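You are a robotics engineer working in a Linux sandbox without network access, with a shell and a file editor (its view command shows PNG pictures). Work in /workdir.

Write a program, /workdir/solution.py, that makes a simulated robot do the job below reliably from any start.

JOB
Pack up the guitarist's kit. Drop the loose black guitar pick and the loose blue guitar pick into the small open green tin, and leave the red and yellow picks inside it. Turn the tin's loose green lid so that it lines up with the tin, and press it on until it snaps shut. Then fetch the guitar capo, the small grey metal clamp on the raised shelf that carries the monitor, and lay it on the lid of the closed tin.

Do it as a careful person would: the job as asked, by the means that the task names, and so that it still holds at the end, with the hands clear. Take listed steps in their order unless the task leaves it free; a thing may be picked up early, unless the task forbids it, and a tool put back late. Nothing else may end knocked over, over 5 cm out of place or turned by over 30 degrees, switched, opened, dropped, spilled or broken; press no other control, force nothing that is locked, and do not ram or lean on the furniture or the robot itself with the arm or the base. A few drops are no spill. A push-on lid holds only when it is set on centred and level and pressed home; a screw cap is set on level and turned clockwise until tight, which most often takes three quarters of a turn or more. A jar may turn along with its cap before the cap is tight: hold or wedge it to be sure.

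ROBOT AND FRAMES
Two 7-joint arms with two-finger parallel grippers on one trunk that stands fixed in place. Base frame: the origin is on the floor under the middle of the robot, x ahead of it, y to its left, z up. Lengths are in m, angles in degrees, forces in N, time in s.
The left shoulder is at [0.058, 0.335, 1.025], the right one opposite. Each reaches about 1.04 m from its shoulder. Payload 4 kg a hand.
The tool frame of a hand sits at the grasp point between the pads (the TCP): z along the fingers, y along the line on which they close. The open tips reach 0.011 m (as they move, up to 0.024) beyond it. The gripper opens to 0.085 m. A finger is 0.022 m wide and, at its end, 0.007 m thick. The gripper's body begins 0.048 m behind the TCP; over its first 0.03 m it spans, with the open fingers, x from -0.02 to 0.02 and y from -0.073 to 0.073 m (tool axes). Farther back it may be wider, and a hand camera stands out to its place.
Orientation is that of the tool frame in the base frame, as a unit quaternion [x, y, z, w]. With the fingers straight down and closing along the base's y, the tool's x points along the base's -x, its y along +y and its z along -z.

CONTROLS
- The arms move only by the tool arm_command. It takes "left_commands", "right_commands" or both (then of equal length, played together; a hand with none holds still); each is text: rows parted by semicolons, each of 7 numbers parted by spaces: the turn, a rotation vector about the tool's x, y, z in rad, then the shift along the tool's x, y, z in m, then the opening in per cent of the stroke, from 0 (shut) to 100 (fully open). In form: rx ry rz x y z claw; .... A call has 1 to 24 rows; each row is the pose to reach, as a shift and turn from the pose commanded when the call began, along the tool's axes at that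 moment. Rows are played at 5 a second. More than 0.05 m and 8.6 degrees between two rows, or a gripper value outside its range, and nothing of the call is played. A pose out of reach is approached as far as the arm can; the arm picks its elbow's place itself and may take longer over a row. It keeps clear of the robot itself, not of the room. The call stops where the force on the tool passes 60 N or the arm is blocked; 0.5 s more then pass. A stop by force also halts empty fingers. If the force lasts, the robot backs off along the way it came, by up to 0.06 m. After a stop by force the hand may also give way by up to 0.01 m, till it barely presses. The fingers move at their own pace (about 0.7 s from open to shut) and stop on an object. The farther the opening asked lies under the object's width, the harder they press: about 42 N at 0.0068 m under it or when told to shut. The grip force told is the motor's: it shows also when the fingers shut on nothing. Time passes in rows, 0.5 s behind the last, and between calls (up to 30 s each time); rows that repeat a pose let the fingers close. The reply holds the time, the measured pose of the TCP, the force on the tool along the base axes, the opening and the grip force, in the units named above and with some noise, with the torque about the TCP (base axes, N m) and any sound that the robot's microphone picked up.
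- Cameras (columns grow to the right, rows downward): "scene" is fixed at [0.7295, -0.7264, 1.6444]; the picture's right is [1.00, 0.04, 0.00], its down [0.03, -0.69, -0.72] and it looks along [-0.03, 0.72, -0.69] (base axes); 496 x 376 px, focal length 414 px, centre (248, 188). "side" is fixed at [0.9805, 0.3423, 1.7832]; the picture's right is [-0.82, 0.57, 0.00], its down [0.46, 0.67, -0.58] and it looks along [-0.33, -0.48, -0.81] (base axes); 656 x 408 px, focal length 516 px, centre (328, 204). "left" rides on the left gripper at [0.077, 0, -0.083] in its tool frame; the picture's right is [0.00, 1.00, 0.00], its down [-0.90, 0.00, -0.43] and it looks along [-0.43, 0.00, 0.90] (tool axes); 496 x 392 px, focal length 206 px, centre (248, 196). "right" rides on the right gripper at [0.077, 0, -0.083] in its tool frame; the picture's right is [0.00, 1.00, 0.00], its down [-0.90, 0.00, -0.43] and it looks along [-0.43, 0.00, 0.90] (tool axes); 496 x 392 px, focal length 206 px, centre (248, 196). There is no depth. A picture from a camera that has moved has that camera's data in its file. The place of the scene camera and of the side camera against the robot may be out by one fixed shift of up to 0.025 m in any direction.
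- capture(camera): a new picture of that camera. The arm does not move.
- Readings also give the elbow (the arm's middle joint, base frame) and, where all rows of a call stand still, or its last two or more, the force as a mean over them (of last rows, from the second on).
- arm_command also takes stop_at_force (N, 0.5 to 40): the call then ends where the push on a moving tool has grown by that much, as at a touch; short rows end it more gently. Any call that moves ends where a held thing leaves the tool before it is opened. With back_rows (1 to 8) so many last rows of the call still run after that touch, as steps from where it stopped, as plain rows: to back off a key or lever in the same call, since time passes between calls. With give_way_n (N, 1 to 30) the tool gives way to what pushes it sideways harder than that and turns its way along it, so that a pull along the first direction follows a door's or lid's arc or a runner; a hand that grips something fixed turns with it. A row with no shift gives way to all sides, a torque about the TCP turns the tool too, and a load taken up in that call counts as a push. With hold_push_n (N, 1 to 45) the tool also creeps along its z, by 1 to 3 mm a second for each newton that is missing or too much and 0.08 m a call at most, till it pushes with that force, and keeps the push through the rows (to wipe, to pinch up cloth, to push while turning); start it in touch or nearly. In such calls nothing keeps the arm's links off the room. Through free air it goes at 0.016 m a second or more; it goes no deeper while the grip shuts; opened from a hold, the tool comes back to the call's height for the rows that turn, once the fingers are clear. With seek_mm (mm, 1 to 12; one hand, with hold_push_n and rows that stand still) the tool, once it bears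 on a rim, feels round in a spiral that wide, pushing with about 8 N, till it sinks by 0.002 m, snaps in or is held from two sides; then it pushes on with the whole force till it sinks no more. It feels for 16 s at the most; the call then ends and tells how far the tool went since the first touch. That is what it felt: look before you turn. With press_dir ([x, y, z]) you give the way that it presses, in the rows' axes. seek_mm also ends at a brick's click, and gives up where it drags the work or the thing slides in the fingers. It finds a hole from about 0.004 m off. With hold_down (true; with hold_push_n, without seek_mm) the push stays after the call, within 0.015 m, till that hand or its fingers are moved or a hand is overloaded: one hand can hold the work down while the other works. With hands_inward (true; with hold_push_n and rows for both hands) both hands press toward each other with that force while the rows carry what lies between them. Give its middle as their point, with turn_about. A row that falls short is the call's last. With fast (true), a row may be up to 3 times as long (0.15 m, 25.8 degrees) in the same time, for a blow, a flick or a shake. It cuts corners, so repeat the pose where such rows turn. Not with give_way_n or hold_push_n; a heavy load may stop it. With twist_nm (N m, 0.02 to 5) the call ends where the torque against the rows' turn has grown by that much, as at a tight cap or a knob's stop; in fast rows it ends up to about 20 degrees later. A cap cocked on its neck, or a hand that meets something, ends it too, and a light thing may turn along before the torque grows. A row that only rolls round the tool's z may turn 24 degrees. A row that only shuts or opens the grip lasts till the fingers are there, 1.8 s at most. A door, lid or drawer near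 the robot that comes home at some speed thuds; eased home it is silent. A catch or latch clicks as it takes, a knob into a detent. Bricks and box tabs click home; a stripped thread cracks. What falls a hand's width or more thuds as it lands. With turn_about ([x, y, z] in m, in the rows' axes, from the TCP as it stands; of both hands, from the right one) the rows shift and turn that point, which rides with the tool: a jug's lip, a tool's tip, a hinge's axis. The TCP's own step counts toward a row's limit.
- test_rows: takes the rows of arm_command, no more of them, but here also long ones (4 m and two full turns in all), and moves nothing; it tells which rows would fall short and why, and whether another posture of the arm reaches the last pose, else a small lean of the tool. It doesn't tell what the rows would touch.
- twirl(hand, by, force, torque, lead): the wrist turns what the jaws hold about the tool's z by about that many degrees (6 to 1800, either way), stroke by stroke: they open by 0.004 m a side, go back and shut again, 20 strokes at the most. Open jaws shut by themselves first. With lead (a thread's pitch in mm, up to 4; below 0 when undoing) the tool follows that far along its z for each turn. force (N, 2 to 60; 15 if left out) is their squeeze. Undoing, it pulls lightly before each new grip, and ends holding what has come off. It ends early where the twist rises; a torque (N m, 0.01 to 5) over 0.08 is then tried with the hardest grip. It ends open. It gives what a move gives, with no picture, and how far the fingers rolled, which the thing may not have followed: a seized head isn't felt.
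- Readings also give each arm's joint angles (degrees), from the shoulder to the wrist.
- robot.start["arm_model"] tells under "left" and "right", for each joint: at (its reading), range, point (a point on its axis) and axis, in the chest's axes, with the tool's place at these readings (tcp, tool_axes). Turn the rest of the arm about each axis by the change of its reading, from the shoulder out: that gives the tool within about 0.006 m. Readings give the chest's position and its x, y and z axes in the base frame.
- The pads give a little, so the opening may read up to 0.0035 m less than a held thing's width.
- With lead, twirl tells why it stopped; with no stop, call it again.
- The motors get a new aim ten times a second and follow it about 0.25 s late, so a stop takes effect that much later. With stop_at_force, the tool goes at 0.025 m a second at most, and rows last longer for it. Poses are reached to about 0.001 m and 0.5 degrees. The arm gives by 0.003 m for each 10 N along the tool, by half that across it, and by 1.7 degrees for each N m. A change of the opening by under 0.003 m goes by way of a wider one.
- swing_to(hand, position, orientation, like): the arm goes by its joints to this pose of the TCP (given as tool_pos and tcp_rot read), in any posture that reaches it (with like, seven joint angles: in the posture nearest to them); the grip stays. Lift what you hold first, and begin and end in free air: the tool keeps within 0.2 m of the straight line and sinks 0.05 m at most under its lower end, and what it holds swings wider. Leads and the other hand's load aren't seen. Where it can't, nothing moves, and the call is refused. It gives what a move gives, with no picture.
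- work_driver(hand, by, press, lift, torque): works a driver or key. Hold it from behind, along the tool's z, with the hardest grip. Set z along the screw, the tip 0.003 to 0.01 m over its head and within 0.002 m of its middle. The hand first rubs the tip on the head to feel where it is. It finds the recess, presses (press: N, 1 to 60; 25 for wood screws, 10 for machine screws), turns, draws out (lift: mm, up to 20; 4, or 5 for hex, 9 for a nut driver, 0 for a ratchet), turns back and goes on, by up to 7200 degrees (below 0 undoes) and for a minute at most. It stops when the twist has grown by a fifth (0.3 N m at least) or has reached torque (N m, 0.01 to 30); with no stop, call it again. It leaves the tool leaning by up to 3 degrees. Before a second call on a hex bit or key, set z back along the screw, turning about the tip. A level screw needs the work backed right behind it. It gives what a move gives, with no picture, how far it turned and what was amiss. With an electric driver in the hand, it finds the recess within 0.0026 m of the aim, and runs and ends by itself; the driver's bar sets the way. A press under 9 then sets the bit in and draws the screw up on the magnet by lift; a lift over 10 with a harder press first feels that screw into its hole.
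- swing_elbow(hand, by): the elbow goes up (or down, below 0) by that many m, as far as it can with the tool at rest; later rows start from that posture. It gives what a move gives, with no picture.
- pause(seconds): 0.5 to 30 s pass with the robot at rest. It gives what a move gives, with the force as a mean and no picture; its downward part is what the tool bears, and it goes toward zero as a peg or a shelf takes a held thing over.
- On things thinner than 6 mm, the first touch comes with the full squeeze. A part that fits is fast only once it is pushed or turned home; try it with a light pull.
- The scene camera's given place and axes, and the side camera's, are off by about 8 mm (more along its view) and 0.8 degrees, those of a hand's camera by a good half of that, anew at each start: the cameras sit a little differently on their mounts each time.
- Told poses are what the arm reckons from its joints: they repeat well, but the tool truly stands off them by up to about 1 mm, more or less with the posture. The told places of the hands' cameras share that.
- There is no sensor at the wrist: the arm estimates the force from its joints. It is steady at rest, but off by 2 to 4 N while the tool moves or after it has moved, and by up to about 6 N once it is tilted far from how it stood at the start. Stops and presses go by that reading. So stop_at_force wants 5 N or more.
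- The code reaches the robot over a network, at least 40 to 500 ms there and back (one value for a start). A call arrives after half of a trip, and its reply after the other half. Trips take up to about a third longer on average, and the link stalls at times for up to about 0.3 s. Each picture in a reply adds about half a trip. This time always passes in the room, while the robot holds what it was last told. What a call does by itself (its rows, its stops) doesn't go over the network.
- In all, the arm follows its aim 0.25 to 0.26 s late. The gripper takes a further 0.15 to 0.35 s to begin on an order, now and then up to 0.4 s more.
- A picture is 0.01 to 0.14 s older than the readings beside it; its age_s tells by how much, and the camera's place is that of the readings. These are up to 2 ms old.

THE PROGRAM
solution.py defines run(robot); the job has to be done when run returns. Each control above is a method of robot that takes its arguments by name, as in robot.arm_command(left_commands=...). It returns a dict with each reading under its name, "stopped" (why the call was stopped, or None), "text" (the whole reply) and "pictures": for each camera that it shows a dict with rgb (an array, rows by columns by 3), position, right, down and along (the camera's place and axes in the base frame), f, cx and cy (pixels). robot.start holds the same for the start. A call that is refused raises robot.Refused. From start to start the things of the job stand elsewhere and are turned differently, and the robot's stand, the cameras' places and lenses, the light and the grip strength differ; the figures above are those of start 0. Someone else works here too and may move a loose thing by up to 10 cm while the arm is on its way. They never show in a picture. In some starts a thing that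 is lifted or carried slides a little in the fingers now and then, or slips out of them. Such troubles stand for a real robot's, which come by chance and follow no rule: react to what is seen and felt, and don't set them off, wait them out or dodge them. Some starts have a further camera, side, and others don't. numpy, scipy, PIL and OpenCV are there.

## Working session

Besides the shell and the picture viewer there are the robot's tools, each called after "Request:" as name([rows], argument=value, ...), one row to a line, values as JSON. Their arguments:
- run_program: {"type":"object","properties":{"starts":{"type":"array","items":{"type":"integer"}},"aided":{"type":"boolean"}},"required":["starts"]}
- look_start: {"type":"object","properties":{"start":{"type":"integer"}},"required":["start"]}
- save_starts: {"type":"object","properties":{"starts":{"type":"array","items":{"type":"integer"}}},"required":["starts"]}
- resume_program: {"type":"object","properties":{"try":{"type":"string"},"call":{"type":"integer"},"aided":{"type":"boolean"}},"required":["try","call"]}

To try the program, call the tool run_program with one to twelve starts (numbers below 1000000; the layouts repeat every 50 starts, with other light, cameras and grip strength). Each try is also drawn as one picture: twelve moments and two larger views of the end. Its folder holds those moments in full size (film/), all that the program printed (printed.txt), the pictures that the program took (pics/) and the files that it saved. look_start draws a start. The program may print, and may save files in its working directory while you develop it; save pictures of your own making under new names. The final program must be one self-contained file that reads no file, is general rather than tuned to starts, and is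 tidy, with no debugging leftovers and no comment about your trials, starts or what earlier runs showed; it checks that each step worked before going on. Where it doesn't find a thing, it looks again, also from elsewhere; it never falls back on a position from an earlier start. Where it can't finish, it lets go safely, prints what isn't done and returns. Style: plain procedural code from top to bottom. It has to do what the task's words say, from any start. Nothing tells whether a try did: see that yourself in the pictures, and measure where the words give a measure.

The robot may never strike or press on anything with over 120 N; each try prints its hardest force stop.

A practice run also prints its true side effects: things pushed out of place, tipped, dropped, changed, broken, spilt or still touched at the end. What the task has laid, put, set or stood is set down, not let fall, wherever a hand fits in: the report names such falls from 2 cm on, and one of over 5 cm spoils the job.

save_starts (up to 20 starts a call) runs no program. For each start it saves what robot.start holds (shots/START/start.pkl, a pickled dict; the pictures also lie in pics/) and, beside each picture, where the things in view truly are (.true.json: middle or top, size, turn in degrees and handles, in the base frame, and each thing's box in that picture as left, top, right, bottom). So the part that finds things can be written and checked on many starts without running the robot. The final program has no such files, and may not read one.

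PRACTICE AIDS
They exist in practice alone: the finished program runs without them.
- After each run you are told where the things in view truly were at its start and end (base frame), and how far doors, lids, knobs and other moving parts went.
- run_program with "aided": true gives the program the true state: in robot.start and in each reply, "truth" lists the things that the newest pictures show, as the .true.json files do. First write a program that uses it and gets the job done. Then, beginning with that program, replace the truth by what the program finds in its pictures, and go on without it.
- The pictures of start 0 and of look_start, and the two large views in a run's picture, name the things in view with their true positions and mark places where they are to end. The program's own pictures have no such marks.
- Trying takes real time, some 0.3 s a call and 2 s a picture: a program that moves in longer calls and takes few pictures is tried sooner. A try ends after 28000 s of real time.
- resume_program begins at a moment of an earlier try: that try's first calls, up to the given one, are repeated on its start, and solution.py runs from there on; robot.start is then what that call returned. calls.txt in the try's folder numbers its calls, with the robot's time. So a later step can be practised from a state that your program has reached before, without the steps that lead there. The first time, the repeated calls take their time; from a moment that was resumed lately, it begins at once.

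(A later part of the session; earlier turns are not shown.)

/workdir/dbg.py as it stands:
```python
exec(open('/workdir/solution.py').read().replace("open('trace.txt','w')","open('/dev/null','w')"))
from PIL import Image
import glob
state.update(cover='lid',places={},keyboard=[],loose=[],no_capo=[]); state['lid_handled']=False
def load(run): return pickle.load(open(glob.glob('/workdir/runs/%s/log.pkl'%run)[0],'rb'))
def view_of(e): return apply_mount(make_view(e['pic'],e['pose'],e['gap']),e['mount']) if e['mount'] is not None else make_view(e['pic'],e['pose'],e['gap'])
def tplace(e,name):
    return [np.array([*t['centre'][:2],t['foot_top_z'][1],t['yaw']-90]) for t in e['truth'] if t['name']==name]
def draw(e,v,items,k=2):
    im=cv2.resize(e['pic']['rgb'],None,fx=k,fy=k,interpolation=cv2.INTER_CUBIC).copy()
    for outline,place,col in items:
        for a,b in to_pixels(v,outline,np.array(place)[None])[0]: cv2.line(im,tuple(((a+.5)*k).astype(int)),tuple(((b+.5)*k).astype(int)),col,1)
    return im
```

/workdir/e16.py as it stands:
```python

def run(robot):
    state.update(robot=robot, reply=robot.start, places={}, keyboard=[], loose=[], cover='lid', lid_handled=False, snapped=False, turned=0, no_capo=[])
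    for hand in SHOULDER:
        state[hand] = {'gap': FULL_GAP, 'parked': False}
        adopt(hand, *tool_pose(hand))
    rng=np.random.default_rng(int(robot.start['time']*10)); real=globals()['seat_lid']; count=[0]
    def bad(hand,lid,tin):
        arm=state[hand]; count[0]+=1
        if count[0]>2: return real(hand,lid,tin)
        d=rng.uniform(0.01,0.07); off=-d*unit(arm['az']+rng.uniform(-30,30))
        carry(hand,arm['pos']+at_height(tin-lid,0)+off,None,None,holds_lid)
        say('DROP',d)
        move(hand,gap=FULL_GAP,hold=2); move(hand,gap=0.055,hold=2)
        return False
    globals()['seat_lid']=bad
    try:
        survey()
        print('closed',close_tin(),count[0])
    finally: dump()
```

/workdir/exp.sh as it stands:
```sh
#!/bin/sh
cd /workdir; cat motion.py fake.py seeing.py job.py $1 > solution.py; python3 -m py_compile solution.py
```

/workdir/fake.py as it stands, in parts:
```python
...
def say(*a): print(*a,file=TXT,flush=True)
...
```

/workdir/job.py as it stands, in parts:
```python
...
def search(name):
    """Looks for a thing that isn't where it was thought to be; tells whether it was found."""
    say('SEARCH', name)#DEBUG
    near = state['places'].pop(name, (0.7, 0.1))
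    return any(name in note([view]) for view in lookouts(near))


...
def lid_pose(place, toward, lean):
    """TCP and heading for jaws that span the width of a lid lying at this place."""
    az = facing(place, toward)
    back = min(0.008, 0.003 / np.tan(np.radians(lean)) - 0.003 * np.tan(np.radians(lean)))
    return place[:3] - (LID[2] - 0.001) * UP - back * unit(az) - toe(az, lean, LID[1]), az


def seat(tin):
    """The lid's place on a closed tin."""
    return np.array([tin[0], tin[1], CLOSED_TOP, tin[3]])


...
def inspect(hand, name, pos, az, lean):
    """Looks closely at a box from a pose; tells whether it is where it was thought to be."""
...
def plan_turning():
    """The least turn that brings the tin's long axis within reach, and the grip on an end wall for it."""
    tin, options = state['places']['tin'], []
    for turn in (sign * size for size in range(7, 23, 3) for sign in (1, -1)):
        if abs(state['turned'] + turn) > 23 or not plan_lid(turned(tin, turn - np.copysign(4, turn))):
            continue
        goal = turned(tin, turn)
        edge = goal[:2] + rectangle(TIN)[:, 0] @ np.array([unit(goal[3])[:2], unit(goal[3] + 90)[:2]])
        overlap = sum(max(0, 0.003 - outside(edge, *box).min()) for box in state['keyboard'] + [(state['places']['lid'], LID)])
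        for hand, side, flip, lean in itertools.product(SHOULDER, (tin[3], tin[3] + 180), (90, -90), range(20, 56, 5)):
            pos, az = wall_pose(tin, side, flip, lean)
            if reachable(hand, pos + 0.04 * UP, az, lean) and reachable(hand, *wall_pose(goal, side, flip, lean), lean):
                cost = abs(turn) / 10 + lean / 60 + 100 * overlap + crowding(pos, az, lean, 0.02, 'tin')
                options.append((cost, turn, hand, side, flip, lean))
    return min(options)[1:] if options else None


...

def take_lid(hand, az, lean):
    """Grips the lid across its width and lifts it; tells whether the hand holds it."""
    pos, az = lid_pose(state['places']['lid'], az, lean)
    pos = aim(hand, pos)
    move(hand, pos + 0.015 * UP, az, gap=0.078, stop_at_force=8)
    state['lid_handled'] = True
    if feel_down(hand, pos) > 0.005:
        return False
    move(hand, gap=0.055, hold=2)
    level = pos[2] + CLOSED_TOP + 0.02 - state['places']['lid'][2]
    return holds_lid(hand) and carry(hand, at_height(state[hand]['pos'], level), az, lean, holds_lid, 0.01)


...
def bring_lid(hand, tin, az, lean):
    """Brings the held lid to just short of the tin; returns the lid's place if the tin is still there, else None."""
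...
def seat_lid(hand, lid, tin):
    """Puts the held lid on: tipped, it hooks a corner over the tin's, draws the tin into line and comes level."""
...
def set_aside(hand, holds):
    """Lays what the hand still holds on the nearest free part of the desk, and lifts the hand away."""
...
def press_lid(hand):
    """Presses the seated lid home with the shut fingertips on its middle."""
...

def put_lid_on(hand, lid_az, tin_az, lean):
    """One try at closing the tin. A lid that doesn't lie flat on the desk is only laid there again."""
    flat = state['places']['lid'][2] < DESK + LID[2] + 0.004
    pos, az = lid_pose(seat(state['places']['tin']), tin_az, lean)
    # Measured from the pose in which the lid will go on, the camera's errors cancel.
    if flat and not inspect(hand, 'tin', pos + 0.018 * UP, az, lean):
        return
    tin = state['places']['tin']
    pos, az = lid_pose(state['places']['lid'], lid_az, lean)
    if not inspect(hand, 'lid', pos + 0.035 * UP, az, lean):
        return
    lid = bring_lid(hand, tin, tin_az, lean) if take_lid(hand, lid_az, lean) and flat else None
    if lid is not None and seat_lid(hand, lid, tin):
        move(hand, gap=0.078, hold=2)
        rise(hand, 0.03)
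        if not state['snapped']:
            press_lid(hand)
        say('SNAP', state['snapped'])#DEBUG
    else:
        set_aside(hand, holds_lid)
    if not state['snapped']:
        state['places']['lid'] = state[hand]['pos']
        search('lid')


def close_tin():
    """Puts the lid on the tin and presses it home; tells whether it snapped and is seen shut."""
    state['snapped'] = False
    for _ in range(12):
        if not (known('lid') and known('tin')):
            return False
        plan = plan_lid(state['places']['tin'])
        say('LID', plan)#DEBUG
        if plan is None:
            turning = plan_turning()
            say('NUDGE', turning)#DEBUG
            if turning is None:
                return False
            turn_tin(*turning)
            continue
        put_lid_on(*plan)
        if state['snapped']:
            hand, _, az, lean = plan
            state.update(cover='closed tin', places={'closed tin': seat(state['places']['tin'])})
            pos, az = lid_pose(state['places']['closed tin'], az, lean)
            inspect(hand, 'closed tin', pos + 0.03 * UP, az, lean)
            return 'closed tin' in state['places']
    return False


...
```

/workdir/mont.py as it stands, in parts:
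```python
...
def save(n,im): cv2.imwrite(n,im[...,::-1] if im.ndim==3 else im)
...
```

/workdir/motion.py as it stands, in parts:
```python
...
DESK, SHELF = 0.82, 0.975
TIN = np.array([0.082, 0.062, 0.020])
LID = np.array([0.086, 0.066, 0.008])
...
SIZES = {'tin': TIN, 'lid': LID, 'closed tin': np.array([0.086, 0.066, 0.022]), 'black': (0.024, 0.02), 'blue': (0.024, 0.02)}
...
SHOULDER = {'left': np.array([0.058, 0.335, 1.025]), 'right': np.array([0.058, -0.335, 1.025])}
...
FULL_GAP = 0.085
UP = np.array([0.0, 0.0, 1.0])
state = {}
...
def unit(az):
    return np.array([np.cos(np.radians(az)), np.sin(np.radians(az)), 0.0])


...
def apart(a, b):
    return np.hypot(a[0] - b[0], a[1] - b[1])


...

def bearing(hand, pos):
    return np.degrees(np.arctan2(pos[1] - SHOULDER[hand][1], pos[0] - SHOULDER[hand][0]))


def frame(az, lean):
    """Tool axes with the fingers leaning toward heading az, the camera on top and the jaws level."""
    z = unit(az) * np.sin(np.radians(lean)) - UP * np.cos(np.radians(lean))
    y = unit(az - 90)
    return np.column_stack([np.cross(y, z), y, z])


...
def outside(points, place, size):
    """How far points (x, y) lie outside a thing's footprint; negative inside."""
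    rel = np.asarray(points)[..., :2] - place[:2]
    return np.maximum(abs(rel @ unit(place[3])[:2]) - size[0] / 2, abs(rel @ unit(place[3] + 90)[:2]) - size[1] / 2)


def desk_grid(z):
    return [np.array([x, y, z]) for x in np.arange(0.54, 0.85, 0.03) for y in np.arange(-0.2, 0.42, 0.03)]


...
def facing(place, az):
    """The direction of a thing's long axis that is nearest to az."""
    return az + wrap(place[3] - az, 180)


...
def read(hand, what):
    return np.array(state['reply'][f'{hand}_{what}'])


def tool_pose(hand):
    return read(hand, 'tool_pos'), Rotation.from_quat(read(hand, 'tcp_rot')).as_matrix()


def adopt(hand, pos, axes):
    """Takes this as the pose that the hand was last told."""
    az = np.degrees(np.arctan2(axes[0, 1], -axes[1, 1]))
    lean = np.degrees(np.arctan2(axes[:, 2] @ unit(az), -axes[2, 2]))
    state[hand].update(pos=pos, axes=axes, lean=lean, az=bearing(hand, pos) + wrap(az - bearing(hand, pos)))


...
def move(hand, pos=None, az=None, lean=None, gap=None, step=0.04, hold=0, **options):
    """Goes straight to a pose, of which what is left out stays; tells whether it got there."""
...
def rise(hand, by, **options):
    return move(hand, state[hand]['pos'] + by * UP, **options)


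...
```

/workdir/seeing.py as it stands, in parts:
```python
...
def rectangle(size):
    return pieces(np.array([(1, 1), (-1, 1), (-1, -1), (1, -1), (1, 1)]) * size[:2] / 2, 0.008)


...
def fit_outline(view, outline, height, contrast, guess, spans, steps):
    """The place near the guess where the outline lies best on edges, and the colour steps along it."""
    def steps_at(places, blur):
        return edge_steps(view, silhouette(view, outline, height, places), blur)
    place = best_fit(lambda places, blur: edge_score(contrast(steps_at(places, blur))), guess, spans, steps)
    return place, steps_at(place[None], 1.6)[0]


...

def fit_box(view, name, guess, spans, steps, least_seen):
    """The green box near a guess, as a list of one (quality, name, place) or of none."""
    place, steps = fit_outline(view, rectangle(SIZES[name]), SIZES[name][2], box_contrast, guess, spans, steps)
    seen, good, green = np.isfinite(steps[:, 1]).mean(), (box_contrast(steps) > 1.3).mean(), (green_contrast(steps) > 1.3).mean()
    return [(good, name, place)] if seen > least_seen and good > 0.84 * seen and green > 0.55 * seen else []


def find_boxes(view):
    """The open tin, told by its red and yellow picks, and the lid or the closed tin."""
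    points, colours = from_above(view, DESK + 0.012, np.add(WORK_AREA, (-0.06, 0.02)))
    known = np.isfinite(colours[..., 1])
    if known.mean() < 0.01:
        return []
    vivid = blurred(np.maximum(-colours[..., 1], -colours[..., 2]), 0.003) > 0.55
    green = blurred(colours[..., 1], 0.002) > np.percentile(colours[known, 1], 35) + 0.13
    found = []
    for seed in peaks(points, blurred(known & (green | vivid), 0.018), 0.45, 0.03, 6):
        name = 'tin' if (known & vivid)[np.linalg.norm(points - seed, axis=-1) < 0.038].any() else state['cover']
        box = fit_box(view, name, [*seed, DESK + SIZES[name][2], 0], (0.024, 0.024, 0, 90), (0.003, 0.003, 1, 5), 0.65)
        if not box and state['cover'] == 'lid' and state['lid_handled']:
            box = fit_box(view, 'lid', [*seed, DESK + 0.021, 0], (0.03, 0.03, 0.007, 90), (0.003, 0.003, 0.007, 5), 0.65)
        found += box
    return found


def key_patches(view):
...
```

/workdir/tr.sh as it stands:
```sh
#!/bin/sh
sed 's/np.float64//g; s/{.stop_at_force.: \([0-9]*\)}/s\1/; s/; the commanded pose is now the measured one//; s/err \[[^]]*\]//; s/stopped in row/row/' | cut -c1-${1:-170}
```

View /workdir/v/a.png

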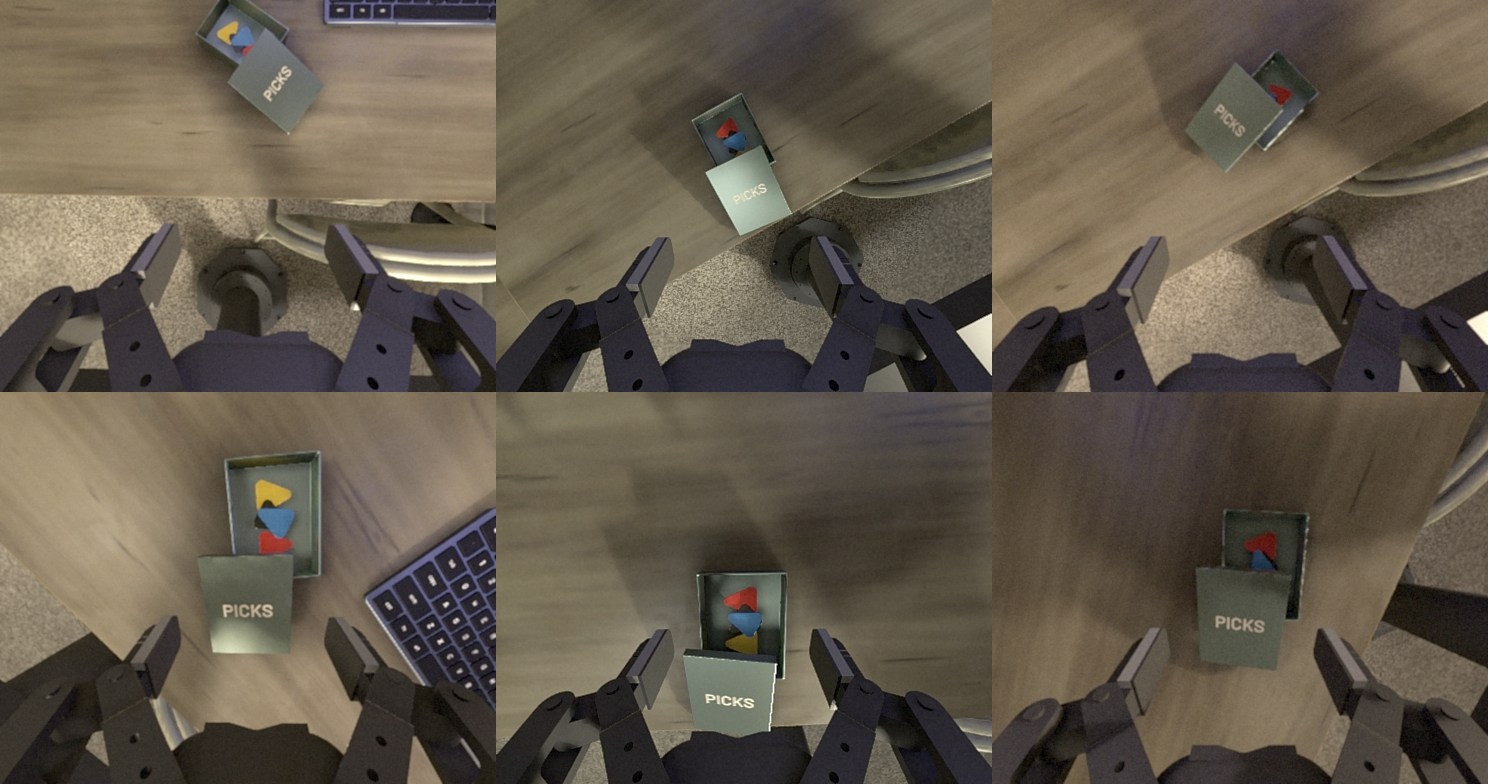

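```bash
cd /workdir; python3 - <<'E'
s=open('seeing.py').read()
s=s.replace('''def fit_box(view, name, guess, spans, steps, least_seen):
    """The green box near a guess, as a list of one (quality, name, place) or of none."""
    place, steps = fit_outline(view, rectangle(SIZES[name]), SIZES[name][2], box_contrast, guess, spans, steps)
''','''def fit_box(view, name, guess, spans, steps, least_seen, slope=(0, 0)):
    """The green box near a guess, as a list of one (quality, name, place) or of none."""
    outline = rectangle(SIZES[name])
    place, steps = fit_outline(view, np.dstack([outline, outline @ slope]), SIZES[name][2], box_contrast, guess, spans, steps)
''')
s=s.replace('''        if not box and state['cover'] == 'lid' and state['lid_handled']:
            box = fit_box(view, 'lid', [*seed, DESK + 0.021, 0], (0.03, 0.03, 0.007, 90), (0.003, 0.003, 0.007, 5), 0.65)
        found += box
''','''        if not box and state['cover'] == 'lid' and state['lid_handled']:
            # The lid may also lie on the tin's rim, or lean on it.
            for z, slope in ((0.027, (0, 0)), (0.021, (0.26, 0)), (0.021, (-0.26, 0)), (0.021, (0, 0.33)), (0.021, (0, -0.33))):
                box += fit_box(view, 'lid', [*seed, DESK + z, 0], (0.032, 0.032, 0, 90), (0.004, 0.004, 1, 6), 0.65, slope)
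        found += box
''')
open('seeing.py','w').write(s)
s=open('motion.py').read()
s=s.replace('''def desk_grid(z):''','''def overlap(place, size, other, other_size):
    """How far one thing's outline reaches into another's footprint; negative if they are apart."""
    edge = place[:2] + rectangle(size)[:, 0] @ np.array([unit(place[3])[:2], unit(place[3] + 90)[:2]])
    return -outside(edge, other, other_size).min()


def desk_grid(z):''')
open('motion.py','w').write(s)
s=open('job.py').read()
s=s.replace('''        edge = goal[:2] + rectangle(TIN)[:, 0] @ np.array([unit(goal[3])[:2], unit(goal[3] + 90)[:2]])
        overlap = sum(max(0, 0.003 - outside(edge, *box).min()) for box in state['keyboard'] + [(state['places']['lid'], LID)])
''','''        in_the_way = sum(max(0, 0.003 + overlap(goal, TIN, *box)) for box in state['keyboard'] + [(state['places']['lid'], LID)])
''').replace("100 * overlap +","100 * in_the_way +")
a=s.index('def put_lid_on('); b=s.index('def close_tin(')
s=s[:a]+'''def put_lid_on(hand, lid_az, tin_az, lean):
    """One try at closing the tin. A lid that lies or leans on the tin is only laid on the desk again."""
    lid, tin = state['places']['lid'], state['places']['tin']
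    flat = lid[2] < DESK + LID[2] + 0.004 and overlap(lid, LID, tin, TIN) < 0.005 and apart(lid, tin) > 0.03
    pos, az = lid_pose(seat(tin), tin_az, lean)
    # Measured from the pose in which the lid will go on, the camera's errors cancel.
    if flat and not inspect(hand, 'tin', pos + 0.018 * UP, az, lean):
        return
    pos, az = lid_pose(lid, lid_az, lean)
    if not inspect(hand, 'lid', pos + 0.035 * UP, az, lean):
        return
    lid, tin = state['places']['lid'], state['places']['tin']
    if not flat and apart(lid, tin) > 0.03:
        lid = lid + [*(0.015 * unit(facing(lid, heading_to(tin, lid))) - 0.004 * UP), 0]
    lid = bring_lid(hand, tin, tin_az, lean) if take_lid(hand, lid, lid_az, lean) and flat else None
    if lid is not None and seat_lid(hand, lid, tin):
        move(hand, gap=0.078, hold=2)
        rise(hand, 0.03)
        if not state['snapped']:
            press_lid(hand)
        say('SNAP', state['snapped'])#DEBUG
    else:
        set_aside(hand, holds_lid)
    if not state['snapped']:
        state['places']['lid'] = state[hand]['pos']
        search('lid')


'''+s[b:]
s=s.replace('''def take_lid(hand, az, lean):
    """Grips the lid across its width and lifts it; tells whether the hand holds it."""
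    pos, az = lid_pose(state['places']['lid'], az, lean)''','''def take_lid(hand, lid, az, lean):
    """Grips the lid across its width and lifts it; tells whether the hand holds it."""
    pos, az = lid_pose(lid, az, lean)''').replace("CLOSED_TOP + 0.02 - state['places']['lid'][2]","CLOSED_TOP + 0.02 - lid[2]")
open('job.py','w').write(s)
s=open('motion.py').read()
s=s.replace('''def bearing(hand, pos):
    return np.degrees(np.arctan2(pos[1] - SHOULDER[hand][1], pos[0] - SHOULDER[hand][0]))
''','''def heading_to(start, end):
    return np.degrees(np.arctan2(end[1] - start[1], end[0] - start[0]))


def bearing(hand, pos):
    return heading_to(SHOULDER[hand], pos)
''')
open('motion.py','w').write(s)
E
./exp.sh e16.py
```

```text
(no output)
```

Request:
resume_program(try="024_start72", call=48, aided=true)

```text
start 72: the program ran to its end; ended at 405 s after 146 calls; force stops 0; side effects: none; picture: runs/039_start72/film.png
truly, at the start (base frame, m): guitar pick middle [0.532, 0.124, 0.821], turned 70.0 degrees; pick tin middle [0.671, -0.014, 0.83], turned -31.0 degrees; guitar pick middle [0.592, 0.11, 0.821], turned -160.0 degrees; guitar capo middle [0.988, -0.308, 0.987], turned -93.0 degrees; tin lid middle [0.63, 0.2, 0.824], turned -90.0 degrees
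truly, at the end (base frame, m): guitar pick middle [0.676, -0.011, 0.825], turned 23.0 degrees; pick tin middle [0.677, -0.013, 0.83], turned -36.0 degrees; guitar pick middle [0.677, -0.011, 0.826], turned -156.0 degrees; guitar capo middle [0.988, -0.308, 0.987], turned -93.0 degrees; tin lid middle [0.606, -0.03, 0.836], turned -38.0 degrees; guitar pick middle [0.666, -0.027, 0.825], turned 54.0 degrees; guitar pick middle [0.688, 0.002, 0.825], turned 54.0 degrees; ctrl key middle [0.71, -0.128, 0.827], slid to -0.0 (shut 0.0, open 0.002); fn key middle [0.71, -0.154, 0.827], slid to -0.0 (shut 0.0, open 0.002); shift key middle [0.728, -0.135, 0.827], slid to -0.0 (shut 0.0, open 0.002); alt key middle [0.71, -0.177, 0.827], slid to -0.0 (shut 0.0, open 0.002); letter z key middle [0.728, -0.165, 0.827], slid to -0.0 (shut 0.0, open 0.002); caps key middle [0.747, -0.131, 0.827], slid to -0.0 (shut 0.0, open 0.002); letter x key middle [0.728, -0.183, 0.827], slid to -0.0 (shut 0.0, open 0.002); letter a key middle [0.747, -0.156, 0.827], slid to -0.0 (shut 0.0, open 0.002); letter c key middle [0.728, -0.202, 0.827], slid to -0.0 (shut 0.0, open 0.002)
truly, parts that move: ctrl key slides from 0 (shut) to 2 (open) mm: -0 at the start, -0 to -0 on the way, -0 at the end; shift key slides from 0 (shut) to 2 (open) mm: -0 at the start, -0 to -0 on the way, -0 at the end; caps key slides from 0 (shut) to 2 (open) mm: -0 at the start, -0 to -0 on the way, -0 at the end; tab key slides from 0 (shut) to 2 (open) mm: -0 at the start, -0 to -0 on the way, -0 at the end; fn key slides from 0 (shut) to 2 (open) mm: -0 at the start, -0 to -0 on the way, -0 at the end; grave key slides from 0 (shut) to 2 (open) mm: -0 at the start, -0 to -0 on the way, -0 at the end; letter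 a key slides from 0 (shut) to 2 (open) mm: -0 at the start, -0 to -0 on the way, -0 at the end; letter z key slides from 0 (shut) to 2 (open) mm: -0 at the start, -0 to -0 on the way, -0 at the end
closed False 1
```

Request:
resume_program(try="024_start79", call=59, aided=true)

```text
start 79: the program ran to its end; ended at 453 s after 205 calls; force stops 0; side effects: none; picture: runs/040_start79/film.png
truly, at the start (base frame, m): guitar pick middle [0.516, 0.038, 0.821], turned -156.0 degrees; pick tin middle [0.602, 0.082, 0.83], turned 87.0 degrees; guitar pick middle [0.831, 0.098, 0.821], turned 140.0 degrees; guitar capo middle [0.988, -0.308, 0.987], turned -93.0 degrees; tin lid middle [0.63, 0.2, 0.824], turned -90.0 degrees; guitar pick middle [0.583, 0.085, 0.825], turned 177.0 degrees; guitar pick middle [0.619, 0.083, 0.825], turned 177.0 degrees
truly, at the end (base frame, m): guitar pick middle [0.602, 0.085, 0.825], turned -142.0 degrees; pick tin middle [0.602, 0.084, 0.83], turned 87.0 degrees; guitar pick middle [0.603, 0.084, 0.827], turned 154.0 degrees; guitar capo middle [0.988, -0.308, 0.987], turned -93.0 degrees; tin lid middle [0.56, -0.022, 0.824], turned -92.0 degrees; guitar pick middle [0.583, 0.087, 0.825], turned 177.0 degrees; guitar pick middle [0.619, 0.085, 0.825], turned 177.0 degrees; ctrl key middle [0.71, -0.128, 0.827], slid to -0.0 (shut 0.0, open 0.002); fn key middle [0.71, -0.154, 0.827], slid to -0.0 (shut 0.0, open 0.002); shift key middle [0.728, -0.135, 0.827], slid to -0.0 (shut 0.0, open 0.002); alt key middle [0.71, -0.177, 0.827], slid to -0.0 (shut 0.0, open 0.002); letter z key middle [0.728, -0.165, 0.827], slid to -0.0 (shut 0.0, open 0.002); caps key middle [0.747, -0.131, 0.827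], slid to -0.0 (shut 0.0, open 0.002); letter x key middle [0.728, -0.183, 0.827], slid to -0.0 (shut 0.0, open 0.002); letter a key middle [0.747, -0.156, 0.827], slid to -0.0 (shut 0.0, open 0.002); letter c key middle [0.728, -0.202, 0.827], slid to -0.0 (shut 0.0, open 0.002)
truly, parts that move: ctrl key slides from 0 (shut) to 2 (open) mm: -0 at the start, -0 to -0 on the way, -0 at the end; shift key slides from 0 (shut) to 2 (open) mm: -0 at the start, -0 to -0 on the way, -0 at the end; caps key slides from 0 (shut) to 2 (open) mm: -0 at the start, -0 to -0 on the way, -0 at the end; fn key slides from 0 (shut) to 2 (open) mm: -0 at the start, -0 to -0 on the way, -0 at the end; tab key slides from 0 (shut) to 2 (open) mm: -0 at the start, -0 to -0 on the way, -0 at the end; grave key slides from 0 (shut) to 2 (open) mm: -0 at the start, -0 to -0 on the way, -0 at the end; letter z key slides from 0 (shut) to 2 (open) mm: -0 at the start, -0 to -0 on the way, -0 at the end; letter a key slides from 0 (shut) to 2 (open) mm: -0 at the start, -0 to -0 on the way, -0 at the end
closed False 2
```

Request:
resume_program(try="024_start80", call=71, aided=true)

```text
start 80: the program ran to its end; ended at 354 s after 109 calls; force stops 0; side effects: none; picture: runs/041_start80/film.png
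truly, at the start (base frame, m): guitar pick middle [0.744, -0.029, 0.821], turned 117.0 degrees; pick tin middle [0.608, 0.032, 0.83], turned 16.0 degrees; guitar pick middle [0.747, 0.155, 0.821], turned 62.0 degrees; guitar capo middle [0.988, -0.308, 0.987], turned -93.0 degrees; tin lid middle [0.63, 0.2, 0.824], turned -90.0 degrees
truly, at the end (base frame, m): guitar pick middle [0.611, 0.035, 0.825], turned 153.0 degrees; pick tin middle [0.611, 0.033, 0.83], turned 17.0 degrees; guitar pick middle [0.612, 0.032, 0.827], turned 34.0 degrees; guitar capo middle [0.988, -0.308, 0.987], turned -93.0 degrees; tin lid middle [0.577, 0.113, 0.824], turned -161.0 degrees; guitar pick middle [0.608, 0.052, 0.825], turned 107.0 degrees; guitar pick middle [0.618, 0.017, 0.825], turned 107.0 degrees; ctrl key middle [0.71, -0.128, 0.827], slid to -0.0 (shut 0.0, open 0.002); shift key middle [0.728, -0.135, 0.827], slid to -0.0 (shut 0.0, open 0.002); fn key middle [0.71, -0.154, 0.827], slid to -0.0 (shut 0.0, open 0.002); caps key middle [0.747, -0.131, 0.827], slid to -0.0 (shut 0.0, open 0.002); gel wrist rest middle [0.596, -0.61, 0.828]; tab key middle [0.765, -0.128, 0.827], slid to -0.0 (shut 0.0, open 0.002); alt key middle [0.71, -0.177, 0.827], slid to -0.0 (shut 0.0, open 0.002); letter z key middle [0.728, -0.165, 0.827], slid to -0.0 (shut 0.0, open 0.002); letter a key middle [0.747, -0.156, 0.827], slid to -0.0 (shut 0.0, open 0.002)
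truly, parts that move: ctrl key slides from 0 (shut) to 2 (open) mm: -0 at the start, -0 to -0 on the way, -0 at the end; shift key slides from 0 (shut) to 2 (open) mm: -0 at the start, -0 to -0 on the way, -0 at the end; fn key slides from 0 (shut) to 2 (open) mm: -0 at the start, -0 to -0 on the way, -0 at the end; caps key slides from 0 (shut) to 2 (open) mm: -0 at the start, -0 to -0 on the way, -0 at the end; tab key slides from 0 (shut) to 2 (open) mm: -0 at the start, -0 to -0 on the way, -0 at the end; letter z key slides from 0 (shut) to 2 (open) mm: -0 at the start, -0 to -0 on the way, -0 at the end; alt key slides from 0 (shut) to 2 (open) mm: -0 at the start, -0 to -0 on the way, -0 at the end; letter a key slides from 0 (shut) to 2 (open) mm: -0 at the start, -0 to -0 on the way, -0 at the end
closed False 1
```

```bash
cd /workdir; for r in 039_start72 040_start79 041_start80; do echo $r; sed -n '/DROP/,$p' runs/$r/trace.txt | grep -E "DROP|LID|SEARCH|saw|SNAP|NUDGE|TOUCH" | sed 's/np.float64//g' | ./tr.sh 120 | head -28; done
```

```text
039_start72
DROP 0.06367767505196587
SEARCH lid
   saw lid [ 0.6206 -0.0592  0.847  51.375 ] off [-0.4 -1.2] z -5.0 turn -3.6 tilt 13
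LID ('right', (51.375), (55.9375), 12)
   saw lid [ 0.622 -0.059  0.841 55.125] off [ 1. -1.] z -11.0 turn 0.1 tilt 13
SEARCH lid
   saw lid [ 0.6211 -0.0582  0.841  56.25  ] off [ 1.1 -3.2] z -11.0 turn 2.2 tilt 13
LID ('right', (56.25), (55.9375), 12)
   saw lid [ 0.6203 -0.0565  0.841  54.5625] off [ 0.3 -1.5] z -11.0 turn 0.6 tilt 13
SEARCH lid
   saw lid [ 0.6181 -0.0546  0.841  53.8125] off [ 0.1 -2.6] z -11.0 turn 0.8 tilt 13
LID ('right', (53.8125), (55.9375), 12)
   saw lid [ 0.6178 -0.0537  0.841  53.25  ] off [-0.2 -1.7] z -11.0 turn 0.2 tilt 13
SEARCH lid
   saw lid [ 0.616  -0.0509  0.841  53.0625] off [ 0.  -2.9] z -11.0 turn 1.1 tilt 13
LID ('right', (53.0625), (55.9375), 12)
   saw lid [ 0.616  -0.0501  0.841  51.9375] off [ 0.  -2.1] z -11.0 turn -0.1 tilt 13
SEARCH lid
   saw lid [ 0.6123 -0.042   0.841  51.1875] off [0.3 0. ] z -11.0 turn 0.2 tilt 13
LID ('right', (51.1875), (55.9375), 12)
   saw lid [ 0.6125 -0.0441  0.841  50.625 ] off [ 0.5 -2.1] z -11.0 turn -0.4 tilt 13
SEARCH lid
   saw lid [ 0.6138 -0.0441  0.841  52.125 ] off [-0.2 -0.1] z -11.0 turn 0.1 tilt 13
LID ('right', (52.125), (55.9375), 12)
   saw lid [ 0.6139 -0.0457  0.841  51.375 ] off [-0.1 -1.7] z -11.0 turn -0.6 tilt 13
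SEARCH lid
   saw lid [ 0.6114 -0.0396  0.841  51.5625] off [0.4 0.4] z -11.0 turn 0.6 tilt 13
LID ('right', (51.5625), (55.9375), 12)
040_start79
DROP 0.05167511450487042
SEARCH lid
   saw lid [ 0.5431  0.0947  0.828  -5.1562] off [-0.9 -1.3] z -25.0 turn -0.2 tilt 14
LID ('left', (-5.15625), (-2.34375), 12)
   saw lid [ 0.5443  0.0944  0.841  -4.875 ] off [ 0.3 -1.6] z -12.0 turn 0.1 tilt 14
  l t=178 [0.54 0.19 0.82] -5 12  F [1.0, 1.4, -0.2] g 0.0668 33.6 TOUCH  s5
SEARCH lid
   saw tin [ 0.6001  0.0842  0.84   -1.875 ] off [-1.9  0.2] z 0.0 turn 0.1 tilt 0
   saw lid [ 0.5548  0.1876  0.828  -3.9062] off [-2.2 -0.4] z 1.0 turn 0.1 tilt 0
LID ('left', (-3.90625), (-1.875), 12)
   saw tin [ 0.6013  0.0833  0.84   -2.1875] off [-0.7 -0.7] z 0.0 turn -0.2 tilt 0
   saw tin [ 0.6018  0.0846  0.84   -2.3438] off [-0.2  0.6] z 0.0 turn -0.3 tilt 0
   saw lid [ 0.5565  0.1875  0.828  -4.0625] off [-0.5 -0.5] z 1.0 turn -0.1 tilt 0
   saw lid [ 0.5303  0.0866  0.8611 -2.2187] off [-0.7 -0.4] z -0.9 turn 0.8 tilt 0
DROP 0.03235961380111478
SEARCH lid
   saw lid [ 0.561   0.0734  0.841  -2.25  ] off [-2.   0.4] z -13.0 turn -0.2 tilt 10
LID ('left', (-2.25), (-2.34375), 37)
   saw lid [ 0.5608  0.0731  0.841  -1.5   ] off [-2.2  0.1] z -13.0 turn 0.5 tilt 10
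  l t=226 [ 0.54 -0.02  0.82] -1 37  F [0.6, 1.8, -0.2] g 0.0664 34.0 TOUCH  s5
SEARCH lid
   saw tin [ 0.604   0.0851  0.84   -2.5   ] off [2.  1.1] z 0.0 turn 0.5 tilt 0
   saw lid [ 0.5613 -0.0216  0.828  -2.1875] off [1.3 0.4] z 1.0 turn -0.2 tilt 0
LID ('left', (-2.1875), (-2.5), 12)
   saw tin [ 0.601   0.0842  0.84   -2.9688] off [-1.   0.2] z 0.0 turn 0.0 tilt 0
   saw tin [ 0.6011  0.0836  0.84   -2.1875] off [-0.9 -0.4] z 0.0 turn 0.8 tilt 0
   saw lid [ 0.5594 -0.0226  0.828  -1.7188] off [-0.6 -0.6] z 1.0 turn 0.3 tilt 0
SEARCH lid
041_start80
DROP 0.038554895076274145
SEARCH lid
   saw lid [  0.614    0.0773   0.841  -71.625 ] off [0.  0.3] z -18.0 turn 2.4 tilt 18
LID ('left', (-71.625), (-73.90625), 32)
   saw lid [  0.6126   0.0775   0.841  -71.8125] off [-1.4  0.5] z -18.0 turn 2.2 tilt 18
  l t=242 [0.57 0.13 0.82] -72 32  F [1.7, -1.0, 2.1] g 0.0665 23.1 TOUCH  s5
SEARCH lid
   saw lid [  0.5765   0.1126   0.841  -71.625 ] off [-0.5 -0.4] z 14.0 turn -0.6 tilt 0
LID ('left', (-71.625), (-73.90625), 12)
SEARCH lid
   saw lid [  0.5763   0.1128   0.841  -72.    ] off [-0.7 -0.2] z 14.0 turn -1.0 tilt 0
LID ('left', (-72.0), (-73.90625), 12)
SEARCH lid
   saw lid [  0.5776   0.1088   0.841  -71.8125] off [ 0.6 -4.2] z 14.0 turn -0.8 tilt 0
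LID ('left', (-71.8125), (-73.90625), 12)
SEARCH lid
   saw lid [  0.5775   0.1086   0.841  -71.625 ] off [ 0.5 -4.4] z 14.0 turn -0.6 tilt 0
LID ('left', (-71.625), (-73.90625), 12)
SEARCH lid
   saw lid [  0.5761   0.1129   0.841  -72.    ] off [-0.9 -0.1] z 14.0 turn -1.0 tilt 0
LID ('left', (-72.0), (-73.90625), 12)
SEARCH lid
   saw lid [  0.5759   0.1125   0.841  -72.75  ] off [-1.1 -0.5] z 14.0 turn -1.8 tilt 0
LID ('left', (-72.75), (-73.90625), 12)
SEARCH lid
   saw lid [  0.5756   0.1125   0.841  -72.75  ] off [-1.4 -0.5] z 14.0 turn -1.8 tilt 0
LID ('left', (-72.75), (-73.90625), 12)
SEARCH lid
```

```bash
cd /workdir; sed -n '/DROP/,$p' runs/039_start72/trace.txt | sed -n '10,26p' | sed 's/np.float64//g' | cut -c1-150; echo; sed -n '/DROP 0.032/,$p' runs/040_start79/trace.txt | sed -n '28,60p' | sed 's/np.float64//g'| cut -c1-150; python3 - <<'E'
exec(open('/workdir/dbg.py').read())
ims=[]
L=load('041_start80'); print([(k,e['tag']) for k,e in enumerate(L)][8:16]); ims+=[L[k]['pic']['rgb'] for k in(11,12,13)]
L=load('040_start79'); print([(k,e['tag']) for k,e in enumerate(L)][14:26]); ims+=[L[k]['pic']['rgb'] for k in(19,20,21)]
Image.fromarray((255*(np.vstack([np.hstack(ims[:3]),np.hstack(ims[3:])])/255.)**0.7).astype(np.uint8)).save('v/a.png')
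E
```

```text
LID ('right', (51.375), (55.9375), 12)
  r t=175 [ 0.6201 -0.0599  0.8939] 51 12 err [-0.1 -0.  -0.1] F [-0.2, -0.6, 0.0] g 0.0852 0.0   
LOOK 10 right inspect
   saw lid [ 0.622 -0.059  0.841 55.125] off [ 1. -1.] z -11.0 turn 0.1 tilt 13
  r t=179 [ 0.6131 -0.0719  0.8639] 55 12 err [-0.5 -0.6 -0.6] F [-0.2, 0.0, 1.2] g 0.078 0.3   {'stop_at_force': 8}
  r t=181 [ 0.6131 -0.0719  0.8489] 55 12 err [ 0.3 -0.2  0.4] F [0.3, -0.3, 1.6] g 0.078 0.1   {'stop_at_force': 5}
  r t=183 [ 0.6131 -0.0719  0.8489] 55 12 err [ 1.6 -0.3  4.1] F [0.8, -2.8, 5.3] g 0.0564 4.2   
  r t=185 [ 0.6131 -0.0719  0.8489] 55 12 err [ 1.7 -0.3  3.8] F [0.2, -1.6, -1.0] g 0.072 0.0   
  r t=186 [ 0.6131 -0.0719  0.89  ] 55 12 err [ 0.1 -0.7  0. ] F [-0.3, -0.9, -0.3] g 0.0724 0.1   
SEARCH lid
  r t=189 [ 0.47  -0.03   0.955] 0 25 err [-0.8 -1.   0.5] F [0.7, -1.3, 2.0] g 0.0852 0.0   
LOOK 11 right lookouts
   saw lid [ 0.6211 -0.0582  0.841  56.25  ] off [ 1.1 -3.2] z -11.0 turn 2.2 tilt 13
LID ('right', (56.25), (55.9375), 12)
  r t=193 [ 0.6207 -0.0589  0.89  ] 56 12 err [ 0.1 -0.   0.9] F [0.8, -1.0, -0.8] g 0.0852 0.1   
  r t=194 [ 0.6207 -0.0589  0.8879] 56 12 err [ 0.  -0.4  0.6] F [-1.2, -1.4, 1.5] g 0.0852 0.1   
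LOOK 12 right inspect

   saw tin [ 0.604   0.0851  0.84   -2.5   ] off [2.  1.1] z 0.0 turn 0.5 tilt 0
   saw lid [ 0.5613 -0.0216  0.828  -2.1875] off [1.3 0.4] z 1.0 turn -0.2 tilt 0
LID ('left', (-2.1875), (-2.5), 12)
  r t=240 [ 0.4  -0.46  1.1 ] 0 15 err [-0.7 -0.1  0. ] F [0.0, 2.3, 2.3] g 0.0852 0.0   
  l t=244 [0.6032 0.0851 0.89  ] -2 12 err [-2.  -0.2  1.5] F [1.6, 0.7, -1.8] g 0.0852 0.1   
  l t=246 [0.6032 0.0851 0.8719] -2 12 err [-1.1 -0.8  1.6] F [-0.1, 1.3, -1.4] g 0.0852 0.1   
LOOK 18 left inspect
   saw tin [ 0.601   0.0842  0.84   -2.9688] off [-1.   0.2] z 0.0 turn 0.0 tilt 0
  l t=249 [0.6032 0.0851 0.89  ] -2 12 err [-1.5 -0.8  1.3] F [-1.0, 0.3, -1.3] g 0.0852 0.1   
  l t=251 [ 0.5605 -0.0216  0.89  ] -2 12 err [25.4 64.5  1.4] F [-0.4, 1.5, -0.1] g 0.0852 0.1   
ASTRAY
  l t=252 [ 0.5605 -0.0216  0.8749] -2 12 err [25.3 64.5 16.7] F [0.3, 1.3, -0.3] g 0.0852 0.0   
ASTRAY
LOOK 19 left inspect
   saw tin [ 0.6011  0.0836  0.84   -2.1875] off [-0.9 -0.4] z 0.0 turn 0.8 tilt 0
   saw lid [ 0.5594 -0.0226  0.828  -1.7188] off [-0.6 -0.6] z 1.0 turn 0.3 tilt 0
  l t=254 [ 0.5586 -0.0226  0.8549] -2 12 err [27.1 64.1 35.5] F [0.1, 2.5, -0.3] g 0.0784 0.0   {'stop_at_force': 8}
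ASTRAY
  l t=255 [ 0.5633 -0.0115  0.8486] -2 12 err [21.6 50.6 39.6] F [1.6, 2.7, 1.2] g 0.0784 0.0   {'stop_at_force': 5}
ASTRAY
  l t=256 [0.5849 0.0391 0.8882] -2 13 err [0.4 1.1 0.2] F [0.6, 1.1, -0.1] g 0.0852 0.0   
SEARCH lid
  l t=257 [0.5849 0.0391 0.9   ] -2 13 err [1.2 1.9 0.2] F [1.1, -0.5, -2.2] g 0.0852 0.1   
  l t=261 [0.4  0.46 1.1 ] 0 15 err [-0.3  1.4 -1.4] F [-1.0, 0.3, -1.8] g 0.0852 0.1   
  r t=264 [ 0.47  -0.03   0.955] 0 25 err [-2.2  1.1 -0.3] F [0.2, -0.1, 0.5] g 0.0852 0.0   
LOOK 20 right lookouts
   saw tin [ 0.6048  0.0857  0.84   -2.5   ] off [2.8 1.7] z 0.0 turn 0.5 tilt 0
   saw lid [ 0.5618 -0.0213  0.828  -2.3438] off [1.8 0.7] z 1.0 turn -0.3 tilt 0
LID ('left', (-2.34375), (-2.5), 12)
  r t=268 [ 0.4  -0.46  1.1 ] 0 15 err [-0.6 -0.5 -0.1] F [-0.8, 0.5, 0.9] g 0.0852 0.0   
  l t=271 [0.604  0.0857 0.89  ] -2 12 err [ 0.5 -0.2 -1. ] F [-0.5, 0.9, 0.1] g 0.0852 0.0   
  l t=272 [0.604  0.0857 0.8719] -2 12 err [-0.2  0.  -0.5] F [-0.5, -0.6, -0.6] g 0.0852 0.0   
LOOK 21 left inspect
[(8, 'bring_lid'), (9, 'lookouts'), (10, 'inspect'), (11, 'lookouts'), (12, 'inspect'), (13, 'lookouts'), (14, 'inspect'), (15, 'lookouts')]
[(14, 'bring_lid'), (15, 'lookouts'), (16, 'inspect'), (17, 'lookouts'), (18, 'inspect'), (19, 'inspect'), (20, 'lookouts'), (21, 'inspect'), (22, 'inspect'), (23, 'lookouts'), (24, 'inspect'), (25, 'inspect')]
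```

View /workdir/v/a.png

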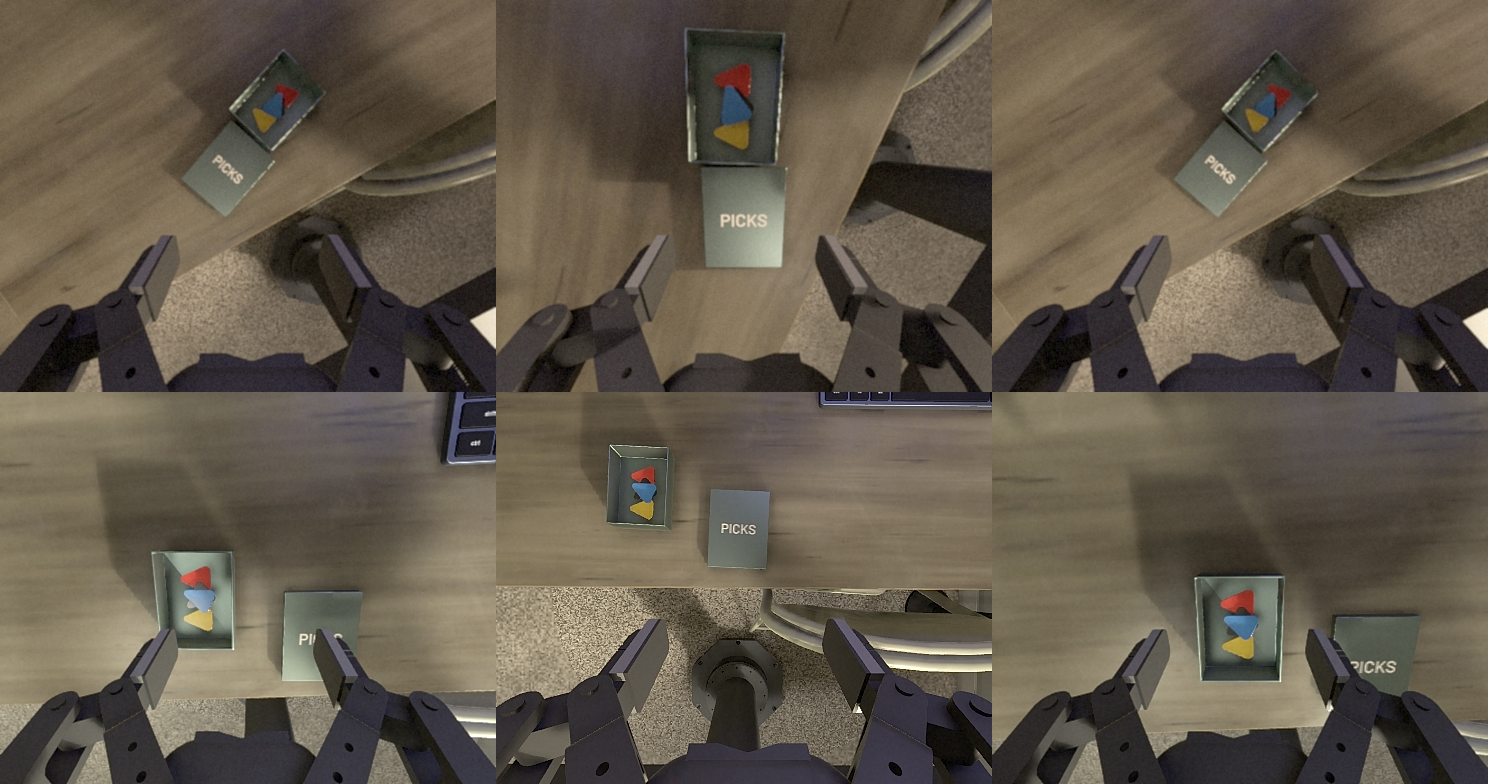

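```bash
cd /workdir; grep -l ASTRAY runs/0[12]*/trace.txt runs/03*/trace.txt | tr '\n' ' '; grep -n " 24[5-9]\.\| 25[0-3]\." runs/040_start79/calls.txt | cut -c1-80; cat > e17.py <<'E'

def run(robot):
    state.update(robot=robot, reply=robot.start, snapped=False)
    for hand in SHOULDER:
        state[hand] = {'gap': FULL_GAP, 'parked': False}
        adopt(hand, *tool_pose(hand))
    print(robot.start['left_joint angles'],robot.start['left_elbow'])
    arm=state['left']
    pos,axes=np.array([0.5605,-0.0216,0.89]),frame(-2,12)
    row=' '.join('%.4f'%v for v in [*Rotation.from_matrix(arm['axes'].T @ axes).as_rotvec(), *(arm['axes'].T @ (pos - arm['pos'])),100])
    print(robot.test_rows(left_commands=row)['text'])
    move('left',pos,-2,12,hold=1); print(state['reply']['text'])
E
./exp.sh e17.py; python3 - <<'E'
import pickle,glob
s=pickle.load(open(glob.glob('/workdir/shots/*/start.pkl')[0],'rb'))
print({k:v for k,v in s['arm_model'].items() if k=='left'})
E
```

```text
runs/022_start62/trace.txt runs/023_start60/trace.txt runs/024_start104/trace.txt runs/024_start69/trace.txt runs/024_start70/trace.txt runs/024_start72/trace.txt runs/024_start73/trace.txt runs/024_start74/trace.txt runs/024_start75/trace.txt runs/024_start76/trace.txt runs/024_start79/trace.txt runs/024_start80/trace.txt runs/024_start81/trace.txt runs/027_start75/trace.txt 145:145 246.2 s arm_command
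146:146 246.4 s capture
147:147 248.9 s arm_command
148:148 250.7 s arm_command
149:149 251.6 s arm_command
150:150 251.7 s capture
151:151 253.7 s arm_command
{'left': {'at': [32.59, 6.99, -3.05, 79.06, 0.34, 93.91, 144.38], 'range': [[-175.0, 175.0], [-126.0, 126.0], [-175.0, 175.0], [2.0, 145.0], [-175.0, 175.0], [-117.0, 117.0], [-175.0, 175.0]], 'point': [[0.06, 0.33, -0.1284], [0.0629, 0.3345, 0.0], [0.0879, 0.3261, 0.2088], [0.1057, 0.3072, 0.4177], [0.2711, 0.1809, 0.4321], [0.3569, 0.1193, 0.4394], [0.3569, 0.119, 0.272]], 'axis': [[0.0, 0.0, -1.0], [0.5386, 0.8425, 0.0], [0.1025, -0.0655, 0.9926], [0.5824, 0.8129, -0.0065], [0.8112, -0.5807, 0.069], [0.5821, 0.8131, -0.0006], [0.0004, -0.001, -1.0]], 'slides': [False, False, False, False, False, False, False], 'tcp': [0.3569, 0.1188, 0.1299], 'tool_axes': [[-1.0, -0.0003, -0.0004], [-0.0003, 1.0, -0.001], [0.0004, -0.001, -1.0]]}}
```

Request:
resume_program(try="040_start79", call=147, aided=true)

```text
start 79: the program ran to its end; ended at 251 s after 2 calls; force stops 0; side effects: none; picture: runs/042_start79/film.png
truly, at the start (base frame, m): guitar pick middle [0.516, 0.038, 0.821], turned -156.0 degrees; pick tin middle [0.602, 0.082, 0.83], turned 87.0 degrees; guitar pick middle [0.831, 0.098, 0.821], turned 140.0 degrees; guitar capo middle [0.988, -0.308, 0.987], turned -93.0 degrees; tin lid middle [0.63, 0.2, 0.824], turned -90.0 degrees; guitar pick middle [0.583, 0.085, 0.825], turned 177.0 degrees; guitar pick middle [0.619, 0.083, 0.825], turned 177.0 degrees
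truly, at the end (base frame, m): guitar pick middle [0.602, 0.085, 0.825], turned -142.0 degrees; pick tin middle [0.602, 0.084, 0.83], turned 87.0 degrees; guitar pick middle [0.603, 0.084, 0.827], turned 154.0 degrees; guitar capo middle [0.988, -0.308, 0.987], turned -93.0 degrees; tin lid middle [0.56, -0.022, 0.824], turned -92.0 degrees; guitar pick middle [0.583, 0.087, 0.825], turned 177.0 degrees; guitar pick middle [0.619, 0.085, 0.825], turned 177.0 degrees; ctrl key middle [0.71, -0.128, 0.827], slid to -0.0 (shut 0.0, open 0.002); shift key middle [0.728, -0.135, 0.827], slid to -0.0 (shut 0.0, open 0.002); fn key middle [0.71, -0.154, 0.827], slid to -0.0 (shut 0.0, open 0.002); caps key middle [0.747, -0.131, 0.827], slid to -0.0 (shut 0.0, open 0.002); tab key middle [0.765, -0.128, 0.827], slid to -0.0 (shut 0.0, open 0.002); alt key middle [0.71, -0.177, 0.827], slid to -0.0 (shut 0.0, open 0.002); letter z key middle [0.728, -0.165, 0.827], slid to -0.0 (shut 0.0, open 0.002); letter a key middle [0.747, -0.156, 0.827], slid to -0.0 (shut 0.0, open 0.002); grave key middle [0.783, -0.124, 0.827], slid to -0.0 (shut 0.0, open 0.002)
truly, parts that move: ctrl key slides from 0 (shut) to 2 (open) mm: -0 at the start, -0 to -0 on the way, -0 at the end; shift key slides from 0 (shut) to 2 (open) mm: -0 at the start, -0 to -0 on the way, -0 at the end; caps key slides from 0 (shut) to 2 (open) mm: -0 at the start, -0 to -0 on the way, -0 at the end; fn key slides from 0 (shut) to 2 (open) mm: -0 at the start, -0 to -0 on the way, -0 at the end; tab key slides from 0 (shut) to 2 (open) mm: -0 at the start, -0 to -0 on the way, -0 at the end; grave key slides from 0 (shut) to 2 (open) mm: -0 at the start, -0 to -0 on the way, -0 at the end; letter z key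 slides from 0 (shut) to 2 (open) mm: -0 at the start, -0 to -0 on the way, -0 at the end; letter a key slides from 0 (shut) to 2 (open) mm: -0 at the start, -0 to -0 on the way, -0 at the end
[175.1, -51.4, 121.3, 82.7, 56.3, 65.2, -60.5] [0.3859, 0.343, 1.2911]
left hand would fall short: row 1 (row 1: joint 1 at its end (1 is at the shoulder); short by 0.069 m and 0.0 degrees; another posture of the arm reaches the last pose)
time: 250.8
left_tool_pos: [0.5852, 0.0408, 0.8911]
left_tcp_rot: [0.994, -0.021, 0.103, 0.002]
left_force: [-0.6, 1.5, -0.6]
left_wrist_torque: [-0.22, -0.25, -0.09]
left_finger_gap: 0.0852
left_finger_force: 0.0
left_joint angles: [175.4, -68.8, 92.5, 81.1, 80.0, 87.6, -73.9]
left_elbow: [0.4501, 0.349, 1.1831]
left hand out of reach, approached as far as the arm can: row 2 (row 2: joint 1 at its end (1 is at the shoulder); short by 0.029 m and 0.0 degrees)
right_tool_pos: [0.3995, -0.4595, 1.0998]
right_tcp_rot: [0.991, 0.001, 0.131, -0.001]
right_force: [-1.1, -0.3, 0.9]
right_wrist_torque: [0.12, -0.1, 0.09]
right_finger_gap: 0.0852
right_finger_force: 0.1
right_joint angles: [-25.2, -2.9, 1.6, 101.4, -7.2, 68.2, 28.8]
right_elbow: [0.039, -0.3259, 1.445]
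left joints allow a turn about the tool's z of: [250.0, -100.0]
chest position: [0.0001, 0.0, 1.0249]
chest axes: [[1.0, 0.0, 0.0], [0.0, 1.0, 0.0], [0.0, 0.0, 1.0]]
```

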